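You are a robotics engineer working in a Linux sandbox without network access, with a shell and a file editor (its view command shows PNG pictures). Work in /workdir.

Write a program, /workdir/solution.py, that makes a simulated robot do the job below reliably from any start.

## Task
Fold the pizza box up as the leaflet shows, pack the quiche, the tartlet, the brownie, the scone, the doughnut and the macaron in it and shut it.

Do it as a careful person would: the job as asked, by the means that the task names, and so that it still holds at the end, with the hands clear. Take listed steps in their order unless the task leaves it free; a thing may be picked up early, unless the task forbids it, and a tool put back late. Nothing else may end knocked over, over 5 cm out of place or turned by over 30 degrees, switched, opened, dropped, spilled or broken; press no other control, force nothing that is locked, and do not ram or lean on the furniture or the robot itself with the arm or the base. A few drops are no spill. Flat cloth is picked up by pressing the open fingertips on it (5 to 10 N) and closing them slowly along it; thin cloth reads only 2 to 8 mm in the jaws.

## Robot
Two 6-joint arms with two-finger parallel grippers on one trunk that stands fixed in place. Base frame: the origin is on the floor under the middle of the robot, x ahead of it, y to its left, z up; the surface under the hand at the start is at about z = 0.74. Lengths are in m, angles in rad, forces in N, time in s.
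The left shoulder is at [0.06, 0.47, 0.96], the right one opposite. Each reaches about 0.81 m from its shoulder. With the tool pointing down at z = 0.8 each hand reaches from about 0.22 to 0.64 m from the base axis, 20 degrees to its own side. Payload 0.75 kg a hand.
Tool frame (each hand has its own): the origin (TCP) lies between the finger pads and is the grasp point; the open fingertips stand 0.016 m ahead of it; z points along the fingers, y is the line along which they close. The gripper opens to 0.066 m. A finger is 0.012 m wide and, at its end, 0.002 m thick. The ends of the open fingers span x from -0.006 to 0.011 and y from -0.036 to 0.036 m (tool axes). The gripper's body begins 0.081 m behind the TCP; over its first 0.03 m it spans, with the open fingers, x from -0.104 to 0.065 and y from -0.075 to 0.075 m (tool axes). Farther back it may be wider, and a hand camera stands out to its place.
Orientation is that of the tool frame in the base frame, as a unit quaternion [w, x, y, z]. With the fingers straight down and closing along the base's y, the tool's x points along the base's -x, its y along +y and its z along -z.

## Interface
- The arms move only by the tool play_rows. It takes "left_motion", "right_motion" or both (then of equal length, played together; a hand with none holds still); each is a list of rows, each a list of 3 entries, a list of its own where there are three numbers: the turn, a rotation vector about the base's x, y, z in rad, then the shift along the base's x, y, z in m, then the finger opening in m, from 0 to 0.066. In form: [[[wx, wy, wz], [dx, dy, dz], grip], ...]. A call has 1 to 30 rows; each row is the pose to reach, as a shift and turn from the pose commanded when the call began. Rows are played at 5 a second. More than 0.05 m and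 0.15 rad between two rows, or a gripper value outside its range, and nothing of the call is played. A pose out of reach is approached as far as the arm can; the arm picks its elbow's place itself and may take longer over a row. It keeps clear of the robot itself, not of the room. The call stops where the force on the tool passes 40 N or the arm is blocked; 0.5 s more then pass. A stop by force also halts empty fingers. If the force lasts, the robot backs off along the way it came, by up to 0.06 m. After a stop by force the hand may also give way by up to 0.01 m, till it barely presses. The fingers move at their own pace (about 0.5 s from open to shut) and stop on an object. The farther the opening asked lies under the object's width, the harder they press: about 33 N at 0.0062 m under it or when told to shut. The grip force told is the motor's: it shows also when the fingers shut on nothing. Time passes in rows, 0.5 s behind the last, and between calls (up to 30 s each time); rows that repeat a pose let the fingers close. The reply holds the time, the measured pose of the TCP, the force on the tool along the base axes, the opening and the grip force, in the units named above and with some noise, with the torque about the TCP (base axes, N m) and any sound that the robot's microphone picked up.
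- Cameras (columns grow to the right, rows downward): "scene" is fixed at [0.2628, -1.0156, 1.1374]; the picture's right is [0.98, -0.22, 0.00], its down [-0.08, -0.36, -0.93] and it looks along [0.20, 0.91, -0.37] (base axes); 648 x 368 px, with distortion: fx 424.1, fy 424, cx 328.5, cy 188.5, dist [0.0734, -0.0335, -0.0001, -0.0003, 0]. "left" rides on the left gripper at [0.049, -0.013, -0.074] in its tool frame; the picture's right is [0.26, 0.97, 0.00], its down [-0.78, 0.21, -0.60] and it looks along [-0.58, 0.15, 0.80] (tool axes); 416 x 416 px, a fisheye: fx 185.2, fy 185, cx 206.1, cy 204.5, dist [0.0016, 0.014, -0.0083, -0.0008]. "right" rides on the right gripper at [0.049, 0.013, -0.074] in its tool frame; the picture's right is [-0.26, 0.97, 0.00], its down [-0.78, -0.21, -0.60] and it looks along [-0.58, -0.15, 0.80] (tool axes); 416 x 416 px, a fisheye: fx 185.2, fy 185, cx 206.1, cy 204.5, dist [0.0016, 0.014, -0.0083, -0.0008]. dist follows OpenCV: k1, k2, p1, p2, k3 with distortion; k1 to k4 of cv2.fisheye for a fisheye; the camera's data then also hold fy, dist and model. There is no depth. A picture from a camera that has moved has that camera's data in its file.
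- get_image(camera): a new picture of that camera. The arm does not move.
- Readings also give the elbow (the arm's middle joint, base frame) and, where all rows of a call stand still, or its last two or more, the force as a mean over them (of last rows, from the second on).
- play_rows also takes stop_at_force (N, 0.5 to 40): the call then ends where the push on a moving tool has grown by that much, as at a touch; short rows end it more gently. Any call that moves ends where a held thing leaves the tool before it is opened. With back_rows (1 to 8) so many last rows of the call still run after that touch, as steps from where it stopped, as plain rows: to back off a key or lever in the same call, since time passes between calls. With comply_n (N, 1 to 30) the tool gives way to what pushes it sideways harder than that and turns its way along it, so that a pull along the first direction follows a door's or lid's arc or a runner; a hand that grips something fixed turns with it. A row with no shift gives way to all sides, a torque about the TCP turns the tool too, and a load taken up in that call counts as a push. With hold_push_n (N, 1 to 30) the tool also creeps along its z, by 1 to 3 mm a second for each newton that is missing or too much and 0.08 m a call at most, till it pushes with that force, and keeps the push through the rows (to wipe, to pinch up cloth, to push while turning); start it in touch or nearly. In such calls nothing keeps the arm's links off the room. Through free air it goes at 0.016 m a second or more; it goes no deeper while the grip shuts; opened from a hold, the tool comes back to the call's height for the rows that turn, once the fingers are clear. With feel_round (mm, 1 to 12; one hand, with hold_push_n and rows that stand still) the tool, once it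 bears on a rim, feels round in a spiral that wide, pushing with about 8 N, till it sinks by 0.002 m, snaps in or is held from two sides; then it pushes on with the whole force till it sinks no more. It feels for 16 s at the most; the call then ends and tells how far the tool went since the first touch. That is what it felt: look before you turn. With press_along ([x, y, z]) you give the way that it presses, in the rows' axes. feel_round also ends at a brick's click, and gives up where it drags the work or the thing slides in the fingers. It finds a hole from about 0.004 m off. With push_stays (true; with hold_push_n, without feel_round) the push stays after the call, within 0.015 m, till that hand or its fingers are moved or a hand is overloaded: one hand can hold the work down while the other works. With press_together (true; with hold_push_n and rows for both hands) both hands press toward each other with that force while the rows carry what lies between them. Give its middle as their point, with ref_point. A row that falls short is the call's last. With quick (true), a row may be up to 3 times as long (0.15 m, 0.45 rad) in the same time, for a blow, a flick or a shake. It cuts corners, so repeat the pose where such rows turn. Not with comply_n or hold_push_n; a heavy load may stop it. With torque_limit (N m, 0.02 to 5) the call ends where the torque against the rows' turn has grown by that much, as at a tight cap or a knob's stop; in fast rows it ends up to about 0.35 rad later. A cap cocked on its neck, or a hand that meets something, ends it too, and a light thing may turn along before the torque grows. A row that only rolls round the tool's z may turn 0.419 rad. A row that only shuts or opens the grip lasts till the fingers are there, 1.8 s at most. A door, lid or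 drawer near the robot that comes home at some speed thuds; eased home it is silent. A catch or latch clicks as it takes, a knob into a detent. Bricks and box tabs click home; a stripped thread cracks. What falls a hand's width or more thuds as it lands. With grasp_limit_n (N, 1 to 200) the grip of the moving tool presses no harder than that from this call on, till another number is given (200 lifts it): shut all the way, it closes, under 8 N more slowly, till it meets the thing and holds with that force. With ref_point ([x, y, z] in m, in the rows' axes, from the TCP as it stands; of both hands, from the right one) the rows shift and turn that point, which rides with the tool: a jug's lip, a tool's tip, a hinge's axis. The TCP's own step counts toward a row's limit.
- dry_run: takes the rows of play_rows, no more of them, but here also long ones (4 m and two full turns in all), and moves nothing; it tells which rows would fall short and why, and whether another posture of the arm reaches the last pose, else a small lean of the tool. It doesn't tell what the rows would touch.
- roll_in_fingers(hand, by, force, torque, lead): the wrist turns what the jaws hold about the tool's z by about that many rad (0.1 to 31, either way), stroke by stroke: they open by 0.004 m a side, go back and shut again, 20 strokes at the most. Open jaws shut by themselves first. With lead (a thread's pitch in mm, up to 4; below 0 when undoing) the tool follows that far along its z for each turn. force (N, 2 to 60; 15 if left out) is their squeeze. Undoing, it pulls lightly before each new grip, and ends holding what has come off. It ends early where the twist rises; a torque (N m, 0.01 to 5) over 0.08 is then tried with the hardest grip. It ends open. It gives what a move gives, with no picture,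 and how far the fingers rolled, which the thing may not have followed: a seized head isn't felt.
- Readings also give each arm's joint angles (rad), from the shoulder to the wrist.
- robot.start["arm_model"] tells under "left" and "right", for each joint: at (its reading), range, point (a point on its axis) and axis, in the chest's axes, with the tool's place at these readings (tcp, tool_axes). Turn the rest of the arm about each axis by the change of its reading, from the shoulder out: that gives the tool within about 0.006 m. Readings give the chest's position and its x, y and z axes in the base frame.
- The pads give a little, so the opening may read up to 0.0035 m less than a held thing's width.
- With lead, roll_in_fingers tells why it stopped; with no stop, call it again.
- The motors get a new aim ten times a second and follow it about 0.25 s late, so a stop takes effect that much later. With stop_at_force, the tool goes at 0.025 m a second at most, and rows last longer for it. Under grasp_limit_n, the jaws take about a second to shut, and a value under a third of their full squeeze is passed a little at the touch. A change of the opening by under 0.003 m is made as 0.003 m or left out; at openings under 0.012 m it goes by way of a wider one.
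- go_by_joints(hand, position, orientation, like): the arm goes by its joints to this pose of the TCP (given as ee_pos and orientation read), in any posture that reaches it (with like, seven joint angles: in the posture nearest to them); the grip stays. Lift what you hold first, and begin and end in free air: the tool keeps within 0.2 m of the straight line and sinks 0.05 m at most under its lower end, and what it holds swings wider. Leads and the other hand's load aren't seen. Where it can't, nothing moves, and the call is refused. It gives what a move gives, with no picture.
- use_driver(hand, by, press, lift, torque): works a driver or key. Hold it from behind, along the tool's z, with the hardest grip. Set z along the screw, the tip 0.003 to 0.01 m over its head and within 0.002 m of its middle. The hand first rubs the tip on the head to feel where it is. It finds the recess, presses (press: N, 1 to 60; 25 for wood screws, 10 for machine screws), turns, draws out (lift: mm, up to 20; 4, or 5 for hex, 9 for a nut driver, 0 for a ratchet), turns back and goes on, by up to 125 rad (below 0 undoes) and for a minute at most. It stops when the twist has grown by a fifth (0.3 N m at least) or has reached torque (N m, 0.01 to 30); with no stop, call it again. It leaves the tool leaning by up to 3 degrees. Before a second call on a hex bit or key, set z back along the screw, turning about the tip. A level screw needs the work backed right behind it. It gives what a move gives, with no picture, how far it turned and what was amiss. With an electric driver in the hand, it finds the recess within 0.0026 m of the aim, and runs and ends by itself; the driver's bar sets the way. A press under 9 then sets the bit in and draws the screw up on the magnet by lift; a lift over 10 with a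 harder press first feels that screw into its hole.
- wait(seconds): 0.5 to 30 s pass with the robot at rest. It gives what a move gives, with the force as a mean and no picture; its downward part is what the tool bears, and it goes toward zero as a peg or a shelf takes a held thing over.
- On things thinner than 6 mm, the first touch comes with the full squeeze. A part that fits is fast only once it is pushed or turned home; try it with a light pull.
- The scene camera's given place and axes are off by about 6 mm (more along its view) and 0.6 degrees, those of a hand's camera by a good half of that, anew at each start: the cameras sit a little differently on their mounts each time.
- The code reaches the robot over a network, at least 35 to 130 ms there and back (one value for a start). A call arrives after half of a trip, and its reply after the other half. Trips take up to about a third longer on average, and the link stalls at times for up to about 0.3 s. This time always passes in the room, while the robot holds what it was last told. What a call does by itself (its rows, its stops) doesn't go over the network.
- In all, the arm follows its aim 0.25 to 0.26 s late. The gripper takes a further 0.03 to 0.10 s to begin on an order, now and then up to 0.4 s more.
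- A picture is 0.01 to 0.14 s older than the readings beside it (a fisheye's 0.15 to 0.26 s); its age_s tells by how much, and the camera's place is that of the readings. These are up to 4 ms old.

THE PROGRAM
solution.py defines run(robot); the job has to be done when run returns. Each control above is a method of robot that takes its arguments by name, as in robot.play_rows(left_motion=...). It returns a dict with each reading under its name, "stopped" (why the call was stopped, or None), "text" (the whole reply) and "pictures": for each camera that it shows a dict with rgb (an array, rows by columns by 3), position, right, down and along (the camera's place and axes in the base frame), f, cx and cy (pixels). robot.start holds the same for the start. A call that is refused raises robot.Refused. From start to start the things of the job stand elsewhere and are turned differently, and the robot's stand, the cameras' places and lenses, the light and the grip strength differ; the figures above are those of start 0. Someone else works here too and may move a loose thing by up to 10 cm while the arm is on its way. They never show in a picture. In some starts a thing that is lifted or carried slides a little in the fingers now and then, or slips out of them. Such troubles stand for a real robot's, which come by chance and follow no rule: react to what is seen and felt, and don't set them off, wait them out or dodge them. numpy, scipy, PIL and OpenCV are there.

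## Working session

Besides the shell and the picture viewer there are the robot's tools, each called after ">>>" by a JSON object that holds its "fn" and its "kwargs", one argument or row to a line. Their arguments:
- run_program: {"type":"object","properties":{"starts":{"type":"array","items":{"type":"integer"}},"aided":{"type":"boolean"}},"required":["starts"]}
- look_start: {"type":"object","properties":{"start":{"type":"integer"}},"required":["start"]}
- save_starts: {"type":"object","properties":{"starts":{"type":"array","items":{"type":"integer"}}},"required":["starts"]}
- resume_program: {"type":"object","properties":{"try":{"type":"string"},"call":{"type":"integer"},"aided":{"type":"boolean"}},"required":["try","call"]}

Start 0 reads:
clock: 0.0
left_ee_pos: [0.4034, 0.2403, 0.9955]
left_orientation: [-0.01, 0.002, 1.0, 0.007]
left_wrist_force: [-0.4, -0.8, 0.7]
left_ft_torque: [0.0, 0.01, -0.02]
left_grip_width: 0.066
left_finger_force: 0.1
left_joint angles: [0.59, 0.211, 0.0, 1.511, 0.0, 1.442, 0.586]
left_elbow: [0.161, 0.4028, 1.2409]
right_ee_pos: [0.2844, -0.0476, 1.0138]
right_orientation: [-0.004, -0.002, 1.0, -0.01]
right_wrist_force: [-0.2, 0.0, 0.5]
right_ft_torque: [-0.02, -0.02, 0.01]
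right_grip_width: 0.066
right_finger_force: 0.0
right_joint angles: [1.084, 0.443, 0.0, 1.1, 0.0, 1.62, 1.079]
right_elbow: [0.1451, -0.3092, 1.205]
chest position: [-0.0, -0.0, 0.9601]
chest axes: [[1.0, -0.0004, 0.0], [0.0004, 1.0, 0.0], [0.0, 0.0, 1.0]]
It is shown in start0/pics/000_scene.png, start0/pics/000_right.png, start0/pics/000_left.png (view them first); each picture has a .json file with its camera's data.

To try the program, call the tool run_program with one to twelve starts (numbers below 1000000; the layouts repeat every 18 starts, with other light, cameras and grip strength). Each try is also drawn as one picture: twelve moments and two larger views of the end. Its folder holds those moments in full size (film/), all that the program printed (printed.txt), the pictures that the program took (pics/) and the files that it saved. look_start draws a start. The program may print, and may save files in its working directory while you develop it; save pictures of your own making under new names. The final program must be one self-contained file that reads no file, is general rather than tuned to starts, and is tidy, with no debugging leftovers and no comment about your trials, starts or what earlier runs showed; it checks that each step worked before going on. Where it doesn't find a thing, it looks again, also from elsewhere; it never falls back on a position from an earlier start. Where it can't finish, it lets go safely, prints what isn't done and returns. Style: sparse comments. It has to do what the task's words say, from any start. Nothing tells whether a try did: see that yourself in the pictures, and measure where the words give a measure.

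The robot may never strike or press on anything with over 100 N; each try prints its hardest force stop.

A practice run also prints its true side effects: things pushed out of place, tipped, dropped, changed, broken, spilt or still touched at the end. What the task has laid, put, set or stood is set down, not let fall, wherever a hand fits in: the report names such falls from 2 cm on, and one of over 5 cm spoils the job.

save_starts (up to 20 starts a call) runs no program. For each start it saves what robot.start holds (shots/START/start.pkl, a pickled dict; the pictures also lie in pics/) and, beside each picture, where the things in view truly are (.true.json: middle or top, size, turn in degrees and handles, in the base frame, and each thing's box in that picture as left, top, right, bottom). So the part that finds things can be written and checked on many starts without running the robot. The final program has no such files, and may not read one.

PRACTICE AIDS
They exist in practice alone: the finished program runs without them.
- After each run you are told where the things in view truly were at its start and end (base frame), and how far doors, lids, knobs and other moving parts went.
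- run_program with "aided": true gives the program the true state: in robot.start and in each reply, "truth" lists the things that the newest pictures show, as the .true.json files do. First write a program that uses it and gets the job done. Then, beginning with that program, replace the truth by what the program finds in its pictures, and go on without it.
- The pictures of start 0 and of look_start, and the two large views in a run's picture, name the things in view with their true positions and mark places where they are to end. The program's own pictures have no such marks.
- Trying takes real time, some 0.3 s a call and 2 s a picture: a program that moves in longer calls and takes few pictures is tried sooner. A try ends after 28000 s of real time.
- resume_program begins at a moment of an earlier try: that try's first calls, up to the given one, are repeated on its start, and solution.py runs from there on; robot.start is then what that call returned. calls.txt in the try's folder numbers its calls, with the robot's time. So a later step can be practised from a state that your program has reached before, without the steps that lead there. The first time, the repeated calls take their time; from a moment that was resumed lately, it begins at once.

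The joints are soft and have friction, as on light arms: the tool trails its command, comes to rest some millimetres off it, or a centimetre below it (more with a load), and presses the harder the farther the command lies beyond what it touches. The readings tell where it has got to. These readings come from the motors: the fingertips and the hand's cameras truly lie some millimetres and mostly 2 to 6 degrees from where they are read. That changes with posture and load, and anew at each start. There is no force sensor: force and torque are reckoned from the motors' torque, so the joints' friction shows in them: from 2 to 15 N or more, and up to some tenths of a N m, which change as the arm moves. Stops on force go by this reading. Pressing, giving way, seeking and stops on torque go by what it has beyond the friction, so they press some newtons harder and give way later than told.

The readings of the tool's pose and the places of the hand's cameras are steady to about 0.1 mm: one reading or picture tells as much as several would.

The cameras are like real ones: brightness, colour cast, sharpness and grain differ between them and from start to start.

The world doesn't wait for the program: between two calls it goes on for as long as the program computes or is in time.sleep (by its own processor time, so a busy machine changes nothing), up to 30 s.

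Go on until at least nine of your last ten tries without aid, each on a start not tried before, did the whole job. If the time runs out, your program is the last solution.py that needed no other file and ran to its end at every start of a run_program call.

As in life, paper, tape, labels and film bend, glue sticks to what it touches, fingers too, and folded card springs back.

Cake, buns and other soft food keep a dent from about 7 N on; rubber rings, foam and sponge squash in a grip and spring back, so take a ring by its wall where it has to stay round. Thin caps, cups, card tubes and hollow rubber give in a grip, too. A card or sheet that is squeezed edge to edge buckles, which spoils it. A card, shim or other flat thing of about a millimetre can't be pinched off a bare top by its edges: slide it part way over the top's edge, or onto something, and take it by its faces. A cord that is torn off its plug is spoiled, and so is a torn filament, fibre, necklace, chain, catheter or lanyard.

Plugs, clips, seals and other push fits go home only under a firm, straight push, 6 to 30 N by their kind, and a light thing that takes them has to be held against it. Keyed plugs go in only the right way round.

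```bash
cd /workdir; ls -laR . | head -50; cat start0/pics/*.json
```

```text
.:
total 16
drwxr-xr-x  4 agent agent 4096 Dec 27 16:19 .
drwxr-xr-x 22 root  root  4096 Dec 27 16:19 ..
drwxr-xr-x  2 agent agent 4096 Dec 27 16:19 pics
drwxr-xr-x  3 agent agent 4096 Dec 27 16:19 start0

./pics:
total 8
drwxr-xr-x 2 agent agent 4096 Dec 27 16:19 .
drwxr-xr-x 4 agent agent 4096 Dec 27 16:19 ..

./start0:
total 12
drwxr-xr-x 3 agent agent 4096 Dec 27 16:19 .
drwxr-xr-x 4 agent agent 4096 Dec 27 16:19 ..
drwxr-xr-x 2 agent agent 4096 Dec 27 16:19 pics

./start0/pics:
total 868
drwxr-xr-x 2 agent agent   4096 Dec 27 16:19 .
drwxr-xr-x 3 agent agent   4096 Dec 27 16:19 ..
-rw-r--r-- 1 agent agent    270 Jan  1  1970 000_left.json
-rw-r--r-- 1 agent agent 246636 Jan  1  1970 000_left.png
-rw-r--r-- 1 agent agent    276 Jan  1  1970 000_right.json
-rw-r--r-- 1 agent agent 241865 Jan  1  1970 000_right.png
-rw-r--r-- 1 agent agent    279 Jan  1  1970 000_scene.json
-rw-r--r-- 1 agent agent 369896 Jan  1  1970 000_scene.png
{"position": [0.356, 0.2267, 1.0692], "right": [-0.2531, 0.9673, 0.018], "down": [0.787, 0.195, 0.5853], "along": [0.5626, 0.1623, -0.8107], "f": 185.2, "cx": 206.1, "cy": 204.5, "fy": 185.0, "dist": [0.0016, 0.014, -0.0083, -0.0008], "model": "fisheye", "age_s": 0.212}{"position": [0.2365, -0.0335, 1.0873], "right": [0.2527, 0.9673, -0.0194], "down": [0.7812, -0.1921, 0.594], "along": [0.5709, -0.1653, -0.8042], "f": 185.2, "cx": 206.1, "cy": 204.5, "fy": 185.0, "dist": [0.0016, 0.014, -0.0083, -0.0008], "model": "fisheye", "age_s": 0.219}{"position": [0.2628, -1.0156, 1.1374], "right": [0.9756, -0.2197, 0.0], "down": [-0.0811, -0.3602, -0.9294], "along": [0.2042, 0.9066, -0.3692], "f": 424.1, "cx": 328.5, "cy": 188.5, "fy": 424.0, "dist": [0.0734, -0.0335, -0.0001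, -0.0003, 0], "model": "radial", "age_s": 0.129}
```

View /workdir/start0/pics/000_scene.png

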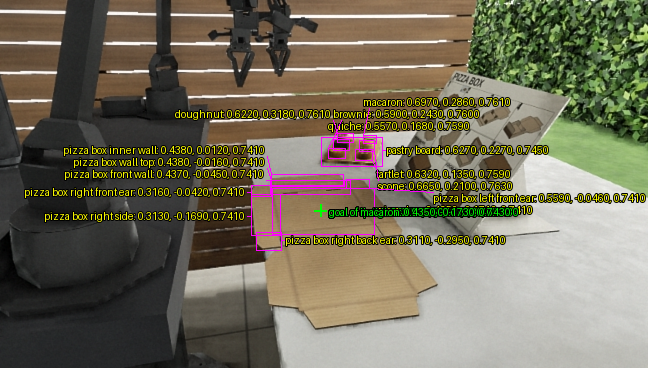

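View /workdir/start0/pics/000_right.png

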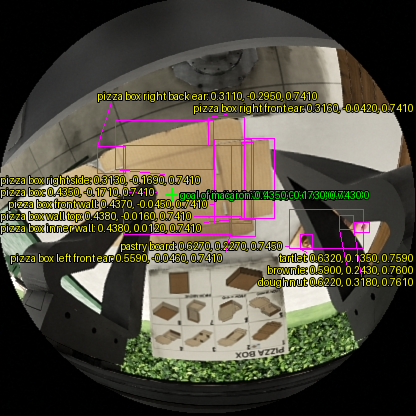

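View /workdir/start0/pics/000_left.png

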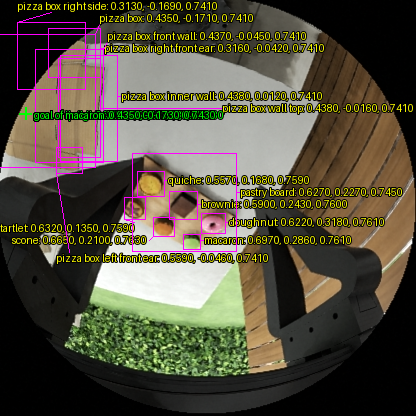

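>>> {"fn": "save_starts", "kwargs": {
  "starts": [0,1,2,3,4,5,6,7,8,9,10,11,12,13,14,15,16,17]
}}

```text
shots/0: start.pkl, pics/000_scene.true.json, pics/000_right.true.json, pics/000_left.true.json
shots/1: start.pkl, pics/000_scene.true.json, pics/000_right.true.json, pics/000_left.true.json
shots/2: start.pkl, pics/000_scene.true.json, pics/000_right.true.json, pics/000_left.true.json
shots/3: start.pkl, pics/000_scene.true.json, pics/000_right.true.json, pics/000_left.true.json
shots/4: start.pkl, pics/000_scene.true.json, pics/000_right.true.json, pics/000_left.true.json
shots/5: start.pkl, pics/000_scene.true.json, pics/000_right.true.json, pics/000_left.true.json
shots/6: start.pkl, pics/000_scene.true.json, pics/000_right.true.json, pics/000_left.true.json
shots/7: start.pkl, pics/000_scene.true.json, pics/000_right.true.json, pics/000_left.true.json
shots/8: start.pkl, pics/000_scene.true.json, pics/000_right.true.json, pics/000_left.true.json
shots/9: start.pkl, pics/000_scene.true.json, pics/000_right.true.json, pics/000_left.true.json
shots/10: start.pkl, pics/000_scene.true.json, pics/000_right.true.json, pics/000_left.true.json
shots/11: start.pkl, pics/000_scene.true.json, pics/000_right.true.json, pics/000_left.true.json
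shots/12: start.pkl, pics/000_scene.true.json, pics/000_right.true.json, pics/000_left.true.json
shots/13: start.pkl, pics/000_scene.true.json, pics/000_right.true.json, pics/000_left.true.json
shots/14: start.pkl, pics/000_scene.true.json, pics/000_right.true.json, pics/000_left.true.json
shots/15: start.pkl, pics/000_scene.true.json, pics/000_right.true.json, pics/000_left.true.json
shots/16: start.pkl, pics/000_scene.true.json, pics/000_right.true.json, pics/000_left.true.json
shots/17: start.pkl, pics/000_scene.true.json, pics/000_right.true.json, pics/000_left.true.json
```

```bash
cd /workdir; nproc; free -g; python3 -c "import cv2,scipy,numpy,sys;print(cv2.__version__,scipy.__version__,numpy.__version__,sys.version)"; pip list 2>/dev/null
```

```text
2
               total        used        free      shared  buff/cache   available
Mem:               3           0           3           0           0           3
Swap:              0           0           0
4.12.0 1.16.1 2.3.5 3.13.15 (main, Aug  5 2026, 12:25:43) [GCC 15.3.0]
```

```bash
cd /workdir; ls -R shots/0; cat shots/0/pics/000_scene.true.json; echo; cat shots/0/pics/000_right.true.json; echo;  cat shots/0/pics/000_left.true.json; python3 -c "
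import pickle,numpy as np
s=pickle.load(open('shots/0/start.pkl','rb'))
for k,v in s.items():
    if k=='pictures':
        for c,p in v.items(): print(c,{a:(b if a!='rgb' else b.shape) for a,b in p.items()})
    else: print(k,':',v)
"
```

```text
shots/0:
pics
start.pkl

shots/0/pics:
000_left.json
000_left.png
000_left.true.json
000_right.json
000_right.png
000_right.true.json
000_scene.json
000_scene.png
000_scene.true.json
{"time_s": 0.0, "things": [{"name": "pizza box", "centre": [0.435, -0.171, 0.741], "size": [0.193, 0.203, 0.003], "yaw": 179.0, "tilt": 0, "foot_top_z": [0.74, 0.743], "box": [272, 188, 374, 234]}, {"name": "quiche", "centre": [0.557, 0.168, 0.759], "size": [0.05, 0.05, 0.019], "yaw": -24.0, "tilt": 0, "foot_top_z": [0.75, 0.769], "box": [328, 148, 345, 158]}, {"name": "pizza box inside", "top": [0.435, -0.173, 0.743], "size": [0.166, 0.166], "yaw": 179.0}, {"name": "tartlet", "centre": [0.632, 0.135, 0.759], "size": [0.05, 0.05, 0.019], "yaw": -24.0, "tilt": 0, "foot_top_z": [0.75, 0.769], "box": [355, 149, 372, 160]}, {"name": "brownie", "centre": [0.59, 0.243, 0.76], "size": [0.046, 0.04, 0.021], "yaw": -24.0, "tilt": 0, "foot_top_z": [0.75, 0.771], "box": [333, 139, 349, 150]}, {"name": "scone", "centre": [0.665, 0.21, 0.763], "size": [0.046, 0.046, 0.026], "yaw": -24.0, "tilt": 0, "foot_top_z": [0.75, 0.775], "box": [359, 140, 374, 151]}, {"name": "doughnut", "centre": [0.622, 0.318, 0.761], "size": [0.052, 0.052, 0.022], "yaw": -24.0, "tilt": 0, "foot_top_z": [0.75, 0.771], "box": [337, 133, 353, 142]}, {"name": "macaron", "centre": [0.697, 0.286, 0.761], "size": [0.044, 0.044, 0.022], "yaw": -24.0, "tilt": 0, "foot_top_z": [0.75, 0.772], "box": [363, 135, 376, 143]}, {"name": "pizza box right front ear", "centre": [0.316, -0.042, 0.741], "handles":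 [[0.32, -0.019, 0.741]], "moves": "turns", "axis": [1.0, -0.02, 0.0], "pivot": [0.314, -0.071, 0.741], "now": -0.0, "shut_open": [90.0, 0.0], "box": [251, 185, 271, 196]}, {"name": "pizza box right side", "centre": [0.313, -0.169, 0.741], "moves": "turns", "axis": [0.02, 1.0, 0.0], "pivot": [0.338, -0.17, 0.741], "now": 0.0, "shut_open": [90.0, 0.0], "box": [251, 194, 280, 235]}, {"name": "pizza box front wall", "centre": [0.437, -0.045, 0.741], "moves": "turns", "axis": [1.0, -0.02, 0.0], "pivot": [0.437, -0.07, 0.741], "now": -0.0, "shut_open": [90.0, 0.0], "box": [270, 180, 350, 194]}, {"name": "pizza box wall top", "centre": [0.438, -0.016, 0.741], "moves": "turns", "axis": [1.0, -0.02, 0.0], "pivot": [0.438, -0.02, 0.741], "now": -0.0, "shut_open": [90.0, 0.0], "box": [271, 180, 344, 186]}, {"name": "pizza box inner wall", "centre": [0.438, 0.012, 0.741], "handles": [[0.439, 0.028, 0.741]], "moves": "turns", "axis": [1.0, -0.02, 0.0], "pivot": [0.438, -0.013, 0.741], "now": 0.0, "shut_open": [90.0, 0.0], "box": [271, 174, 343, 185]}, {"name": "pastry board", "centre": [0.627, 0.227, 0.745], "size": [0.16, 0.25, 0.01], "yaw": -24.0, "tilt": 0, "foot_top_z": [0.74, 0.75], "box": [321, 137, 382, 166]}, {"name": "pizza box right back ear", "centre": [0.311, -0.295, 0.741], "handles": [[0.315, -0.317, 0.741]], "moves": "turns", "axis": [-1.0, 0.02, 0.0], "pivot": [0.311, -0.267, 0.741], "now": 0.0, "shut_open": [90.0, 0.0], "box": [256, 232, 281, 250]}, {"name": "pizza box left front ear", "centre": [0.559, -0.046, 0.741], "handles": [[0.549, -0.023, 0.741]], "moves": "turns", "axis": [1.0, -0.02, 0.0], "pivot": [0.559, -0.076, 0.741], "now": -0.0, "shut_open": [90.0, 0.0], "box": [346, 179, 369, 188]}]}
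{"time_s": 0.0, "things": [{"name": "pizza box", "centre": [0.435, -0.171, 0.741], "size": [0.193, 0.203, 0.003], "yaw": 179.0, "tilt": 0, "foot_top_z": [0.74, 0.743], "box": [123, 145, 231, 234]}, {"name": "quiche", "centre": [0.557, 0.168, 0.759], "size": [0.05, 0.05, 0.019], "yaw": -24.0, "tilt": 0, "foot_top_z": [0.75, 0.769]}, {"name": "pizza box inside", "top": [0.435, -0.173, 0.743], "size": [0.166, 0.166], "yaw": 179.0}, {"name": "tartlet", "centre": [0.632, 0.135, 0.759], "size": [0.05, 0.05, 0.019], "yaw": -24.0, "tilt": 0, "foot_top_z": [0.75, 0.769], "box": [300, 234, 312, 249]}, {"name": "brownie", "centre": [0.59, 0.243, 0.76], "size": [0.046, 0.04, 0.021], "yaw": -24.0, "tilt": 0, "foot_top_z": [0.75, 0.771], "box": [339, 215, 353, 229]}, {"name": "scone", "centre": [0.665, 0.21, 0.763], "size": [0.046, 0.046, 0.026], "yaw": -24.0, "tilt": 0, "foot_top_z": [0.75, 0.775]}, {"name": "doughnut", "centre": [0.622, 0.318, 0.761], "size": [0.052, 0.052, 0.022], "yaw": -24.0, "tilt": 0, "foot_top_z": [0.75, 0.771], "box": [354, 222, 369, 232]}, {"name": "macaron", "centre": [0.697, 0.286, 0.761], "size": [0.044, 0.044, 0.022], "yaw": -24.0, "tilt": 0, "foot_top_z": [0.75, 0.772]}, {"name": "pizza box right front ear", "centre": [0.316, -0.042, 0.741], "handles": [[0.32, -0.019, 0.741]], "moves": "turns", "axis": [1.0, -0.02, 0.0], "pivot": [0.314, -0.071, 0.741], "now": -0.0, "shut_open": [90.0, 0.0], "box": [208, 117, 244, 145]}, {"name": "pizza box right side", "centre": [0.313, -0.169, 0.741], "moves": "turns", "axis": [0.02, 1.0, 0.0], "pivot": [0.338, -0.17, 0.741], "now": 0.0, "shut_open": [90.0, 0.0], "box": [115, 120, 213, 169]}, {"name": "pizza box front wall", "centre": [0.437, -0.045, 0.741], "moves": "turns", "axis": [1.0, -0.02, 0.0], "pivot": [0.437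, -0.07, 0.741], "now": -0.0, "shut_open": [90.0, 0.0], "box": [214, 139, 251, 223]}, {"name": "pizza box wall top", "centre": [0.438, -0.016, 0.741], "moves": "turns", "axis": [1.0, -0.02, 0.0], "pivot": [0.438, -0.02, 0.741], "now": -0.0, "shut_open": [90.0, 0.0], "box": [241, 142, 253, 219]}, {"name": "pizza box inner wall", "centre": [0.438, 0.012, 0.741], "handles": [[0.439, 0.028, 0.741]], "moves": "turns", "axis": [1.0, -0.02, 0.0], "pivot": [0.438, -0.013, 0.741], "now": 0.0, "shut_open": [90.0, 0.0], "box": [244, 138, 274, 218]}, {"name": "pastry board", "centre": [0.627, 0.227, 0.745], "size": [0.16, 0.25, 0.01], "yaw": -24.0, "tilt": 0, "foot_top_z": [0.74, 0.75], "box": [289, 209, 363, 248]}, {"name": "pizza box right back ear", "centre": [0.311, -0.295, 0.741], "handles": [[0.315, -0.317, 0.741]], "moves": "turns", "axis": [-1.0, 0.02, 0.0], "pivot": [0.311, -0.267, 0.741], "now": 0.0, "shut_open": [90.0, 0.0], "box": [97, 146, 125, 173]}, {"name": "pizza box left front ear", "centre": [0.559, -0.046, 0.741], "handles": [[0.549, -0.023, 0.741]], "moves": "turns", "axis": [1.0, -0.02, 0.0], "pivot": [0.559, -0.076, 0.741], "now": -0.0, "shut_open": [90.0, 0.0], "box": [229, 219, 255, 236]}]}
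{"time_s": 0.0, "things": [{"name": "pizza box", "centre": [0.435, -0.171, 0.741], "size": [0.193, 0.203, 0.003], "yaw": 179.0, "tilt": 0, "foot_top_z": [0.74, 0.743], "box": [-3, 34, 95, 167]}, {"name": "quiche", "centre": [0.557, 0.168, 0.759], "size": [0.05, 0.05, 0.019], "yaw": -24.0, "tilt": 0, "foot_top_z": [0.75, 0.769], "box": [137, 171, 164, 196]}, {"name": "pizza box inside", "top": [0.435, -0.173, 0.743], "size": [0.166, 0.166], "yaw": 179.0}, {"name": "tartlet", "centre": [0.632, 0.135, 0.759], "size": [0.05, 0.05, 0.019], "yaw": -24.0, "tilt": 0, "foot_top_z": [0.75, 0.769], "box": [124, 197, 145, 219]}, {"name": "brownie", "centre": [0.59, 0.243, 0.76], "size": [0.046, 0.04, 0.021], "yaw": -24.0, "tilt": 0, "foot_top_z": [0.75, 0.771], "box": [169, 191, 197, 219]}, {"name": "scone", "centre": [0.665, 0.21, 0.763], "size": [0.046, 0.046, 0.026], "yaw": -24.0, "tilt": 0, "foot_top_z": [0.75, 0.775], "box": [153, 217, 174, 236]}, {"name": "doughnut", "centre": [0.622, 0.318, 0.761], "size": [0.052, 0.052, 0.022], "yaw": -24.0, "tilt": 0, "foot_top_z": [0.75, 0.771], "box": [201, 213, 225, 233]}, {"name": "macaron", "centre": [0.697, 0.286, 0.761], "size": [0.044, 0.044, 0.022], "yaw": -24.0, "tilt": 0, "foot_top_z": [0.75, 0.772], "box": [183, 234, 200, 249]}, {"name": "pizza box right front ear", "centre": [0.316, -0.042, 0.741], "handles": [[0.32, -0.019, 0.741]], "moves": "turns", "axis": [1.0, -0.02, 0.0], "pivot": [0.314, -0.071, 0.741], "now": -0.0, "shut_open": [90.0, 0.0], "box": [48, 28, 100, 77]}, {"name": "pizza box right side", "centre": [0.313, -0.169, 0.741], "moves": "turns", "axis": [0.02, 1.0, 0.0], "pivot": [0.338, -0.17, 0.741], "now": 0.0, "shut_open": [90.0, 0.0], "box": [17, 22, 85, 89]}, {"name": "pizza box front wall", "centre": [0.437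, -0.045, 0.741], "moves": "turns", "axis": [1.0, -0.02, 0.0], "pivot": [0.437, -0.07, 0.741], "now": -0.0, "shut_open": [90.0, 0.0], "box": [35, 49, 103, 162]}, {"name": "pizza box wall top", "centre": [0.438, -0.016, 0.741], "moves": "turns", "axis": [1.0, -0.02, 0.0], "pivot": [0.438, -0.02, 0.741], "now": -0.0, "shut_open": [90.0, 0.0], "box": [58, 58, 100, 157]}, {"name": "pizza box inner wall", "centre": [0.438, 0.012, 0.741], "handles": [[0.439, 0.028, 0.741]], "moves": "turns", "axis": [1.0, -0.02, 0.0], "pivot": [0.438, -0.013, 0.741], "now": 0.0, "shut_open": [90.0, 0.0], "box": [60, 55, 117, 161]}, {"name": "pastry board", "centre": [0.627, 0.227, 0.745], "size": [0.16, 0.25, 0.01], "yaw": -24.0, "tilt": 0, "foot_top_z": [0.74, 0.75], "box": [132, 153, 236, 251]}, {"name": "pizza box right back ear", "centre": [0.311, -0.295, 0.741], "handles": [[0.315, -0.317, 0.741]], "moves": "turns", "axis": [-1.0, 0.02, 0.0], "pivot": [0.311, -0.267, 0.741], "now": 0.0, "shut_open": [90.0, 0.0]}, {"name": "pizza box left front ear", "centre": [0.559, -0.046, 0.741], "handles": [[0.549, -0.023, 0.741]], "moves": "turns", "axis": [1.0, -0.02, 0.0], "pivot": [0.559, -0.076, 0.741], "now": -0.0, "shut_open": [90.0, 0.0], "box": [56, 147, 82, 173]}]}stopped : None
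text : clock: 0.0
left_ee_pos: [0.4034, 0.2403, 0.9955]
left_orientation: [-0.01, 0.002, 1.0, 0.007]
left_wrist_force: [-0.4, -0.8, 0.7]
left_ft_torque: [0.0, 0.01, -0.02]
left_grip_width: 0.066
left_finger_force: 0.1
left_joint angles: [0.59, 0.211, 0.0, 1.511, 0.0, 1.442, 0.586]
left_elbow: [0.161, 0.4028, 1.2409]
right_ee_pos: [0.2844, -0.0476, 1.0138]
right_orientation: [-0.004, -0.002, 1.0, -0.01]
right_wrist_force: [-0.2, 0.0, 0.5]
right_ft_torque: [-0.02, -0.02, 0.01]
right_grip_width: 0.066
right_finger_force: 0.0
right_joint angles: [1.084, 0.443, 0.0, 1.1, 0.0, 1.62, 1.079]
right_elbow: [0.1451, -0.3092, 1.205]
chest position: [-0.0, -0.0, 0.9601]
chest axes: [[1.0, -0.0004, 0.0], [0.0004, 1.0, 0.0], [0.0, 0.0, 1.0]]
clock : 0.0
left_ee_pos : [0.4034, 0.2403, 0.9955]
left_orientation : [-0.01, 0.002, 1.0, 0.007]
left_wrist_force : [-0.4, -0.8, 0.7]
left_ft_torque : [0.0, 0.01, -0.02]
left_grip_width : 0.066
left_finger_force : 0.1
left_joint angles : [0.59, 0.211, 0.0, 1.511, 0.0, 1.442, 0.586]
left_elbow : [0.161, 0.4028, 1.2409]
right_ee_pos : [0.2844, -0.0476, 1.0138]
right_orientation : [-0.004, -0.002, 1.0, -0.01]
right_wrist_force : [-0.2, 0.0, 0.5]
right_ft_torque : [-0.02, -0.02, 0.01]
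right_grip_width : 0.066
right_finger_force : 0.0
right_joint angles : [1.084, 0.443, 0.0, 1.1, 0.0, 1.62, 1.079]
right_elbow : [0.1451, -0.3092, 1.205]
chest position : [-0.0, -0.0, 0.9601]
chest axes : [[1.0, -0.0004, 0.0], [0.0004, 1.0, 0.0], [0.0, 0.0, 1.0]]
scene {'position': array([ 0.2628, -1.0156,  1.1374]), 'right': array([ 0.9756, -0.2197,  0.    ]), 'down': array([-0.0811, -0.3602, -0.9294]), 'along': array([ 0.2042,  0.9066, -0.3692]), 'f': 424.1, 'cx': 328.5, 'cy': 188.5, 'fy': 424.0, 'dist': array([ 0.0734, -0.0335, -0.0001, -0.0003,  0.    ]), 'model': 'radial', 'age_s': 0.129, 'rgb': (368, 648, 3)}
right {'position': array([ 0.2365, -0.0335,  1.0873]), 'right': array([ 0.2527,  0.9673, -0.0194]), 'down': array([ 0.7812, -0.1921,  0.594 ]), 'along': array([ 0.5709, -0.1653, -0.8042]), 'f': 185.2, 'cx': 206.1, 'cy': 204.5, 'fy': 185.0, 'dist': array([ 0.0016,  0.014 , -0.0083, -0.0008]), 'model': 'fisheye', 'age_s': 0.219, 'rgb': (416, 416, 3)}
left {'position': array([0.356 , 0.2267, 1.0692]), 'right': array([-0.2531,  0.9673,  0.018 ]), 'down': array([0.787 , 0.195 , 0.5853]), 'along': array([ 0.5626,  0.1623, -0.8107]), 'f': 185.2, 'cx': 206.1, 'cy': 204.5, 'fy': 185.0, 'dist': array([ 0.0016,  0.014 , -0.0083, -0.0008]), 'model': 'fisheye', 'age_s': 0.212, 'rgb': (416, 416, 3)}
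arm_model : {'left': {'at': [0.58957, 0.21118, 0.0, 1.51233, -0.0007, 1.44199, 0.58626], 'range': [[-3.05433, 3.05433], [-1.81514, 1.22173], [0.0, 0.0], [0.03491, 3.10669], [-3.05433, 3.05433], [-1.8326, 2.19911], [-3.05433, 3.05433]], 'point': [[0.06, 0.47, -0.048], [0.06, 0.47, 0.0], [0.06, 0.47, 0.0], [0.1607, 0.4027, 0.2809], [0.325, 0.2927, 0.2504], [0.4071, 0.2378, 0.2352], [0.4051, 0.2392, 0.1305]], 'axis': [[0.0, 0.0, -1.0], [0.5561, 0.8311, 0.0], [0.0, 0.0, 0.0], [0.5561, 0.8311, 0.0], [-0.8215, 0.5496, 0.152], [0.5562, 0.8311, 0.0007], [0.0193, -0.0138, 0.9997]], 'slides': [False, False, False, False, False, False, False], 'tcp': [0.4033, 0.2405, 0.0356], 'tool_axes': [[-0.9998, 0.0025, 0.0186], [0.0027, 0.9999, 0.0138], [-0.0185, 0.0138, -0.9997]]}, 'right': {'at': [1.08315, 0.44401, 0.0, 1.09921, -0.0007, 1.61879, 1.07879], 'range': [[-3.05433, 3.05433], [-1.81514, 1.22173], [0.0, 0.0], [0.03491, 3.10669], [-3.05433, 3.05433], [-1.8326, 2.19911], [-3.05433, 3.05433]], 'point': [[0.06, -0.47, -0.048], [0.06, -0.47, 0.0], [0.06, -0.47, 0.0], [0.1456, -0.3086, 0.2453], [0.2393, -0.132, 0.2508], [0.2861, -0.0437, 0.2536], [0.2851, -0.0456, 0.1489]], 'axis': [[0.0, 0.0, 1.0], [-0.8834, 0.4685, 0.0], [0.0, 0.0, 0.0], [-0.8834, 0.4685, 0.0], [0.4683, 0.8831, 0.0275], [-0.8834, 0.4685, -0.0006], [-0.0091, -0.0185, -0.9998]], 'slides': [False, False, False, False, False, False, False], 'tcp': [0.2844, -0.0474, 0.0539], 'tool_axes': [[-1.0, -0.0036, 0.0083], [-0.0037, 0.9998, -0.0184], [-0.0083, -0.0184, -0.9998]]}}
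```

```bash
cd /workdir; mkdir -p v; python3 -c "
import pickle,numpy as np,cv2
ims=[]
for i in range(18):
    s=pickle.load(open(f'shots/{i}/start.pkl','rb'))
    im=s['pictures']['scene']['rgb'][:,:,::-1].copy()
    cv2.putText(im,str(i),(10,30),0,1,(0,255,255),2)
    ims.append(im)
cv2.imwrite('v/sc0.png',np.vstack([np.hstack(ims[r*3:r*3+3]) for r in range(3)]))
cv2.imwrite('v/sc1.png',np.vstack([np.hstack(ims[r*3:r*3+3]) for r in range(3,6)]))
s=pickle.load(open(f'shots/0/start.pkl','rb'))
cv2.imwrite('v/a.png',cv2.resize(s['pictures']['scene']['rgb'][:,:,::-1],None,fx=2.5,fy=2.5,interpolation=cv2.INTER_CUBIC))
cv2.imwrite('v/b.png',cv2.resize(s['pictures']['right']['rgb'][::-1,::-1,::-1],None,fx=3,fy=3,interpolation=cv2.INTER_CUBIC))
"
```

```text
(no output)
```

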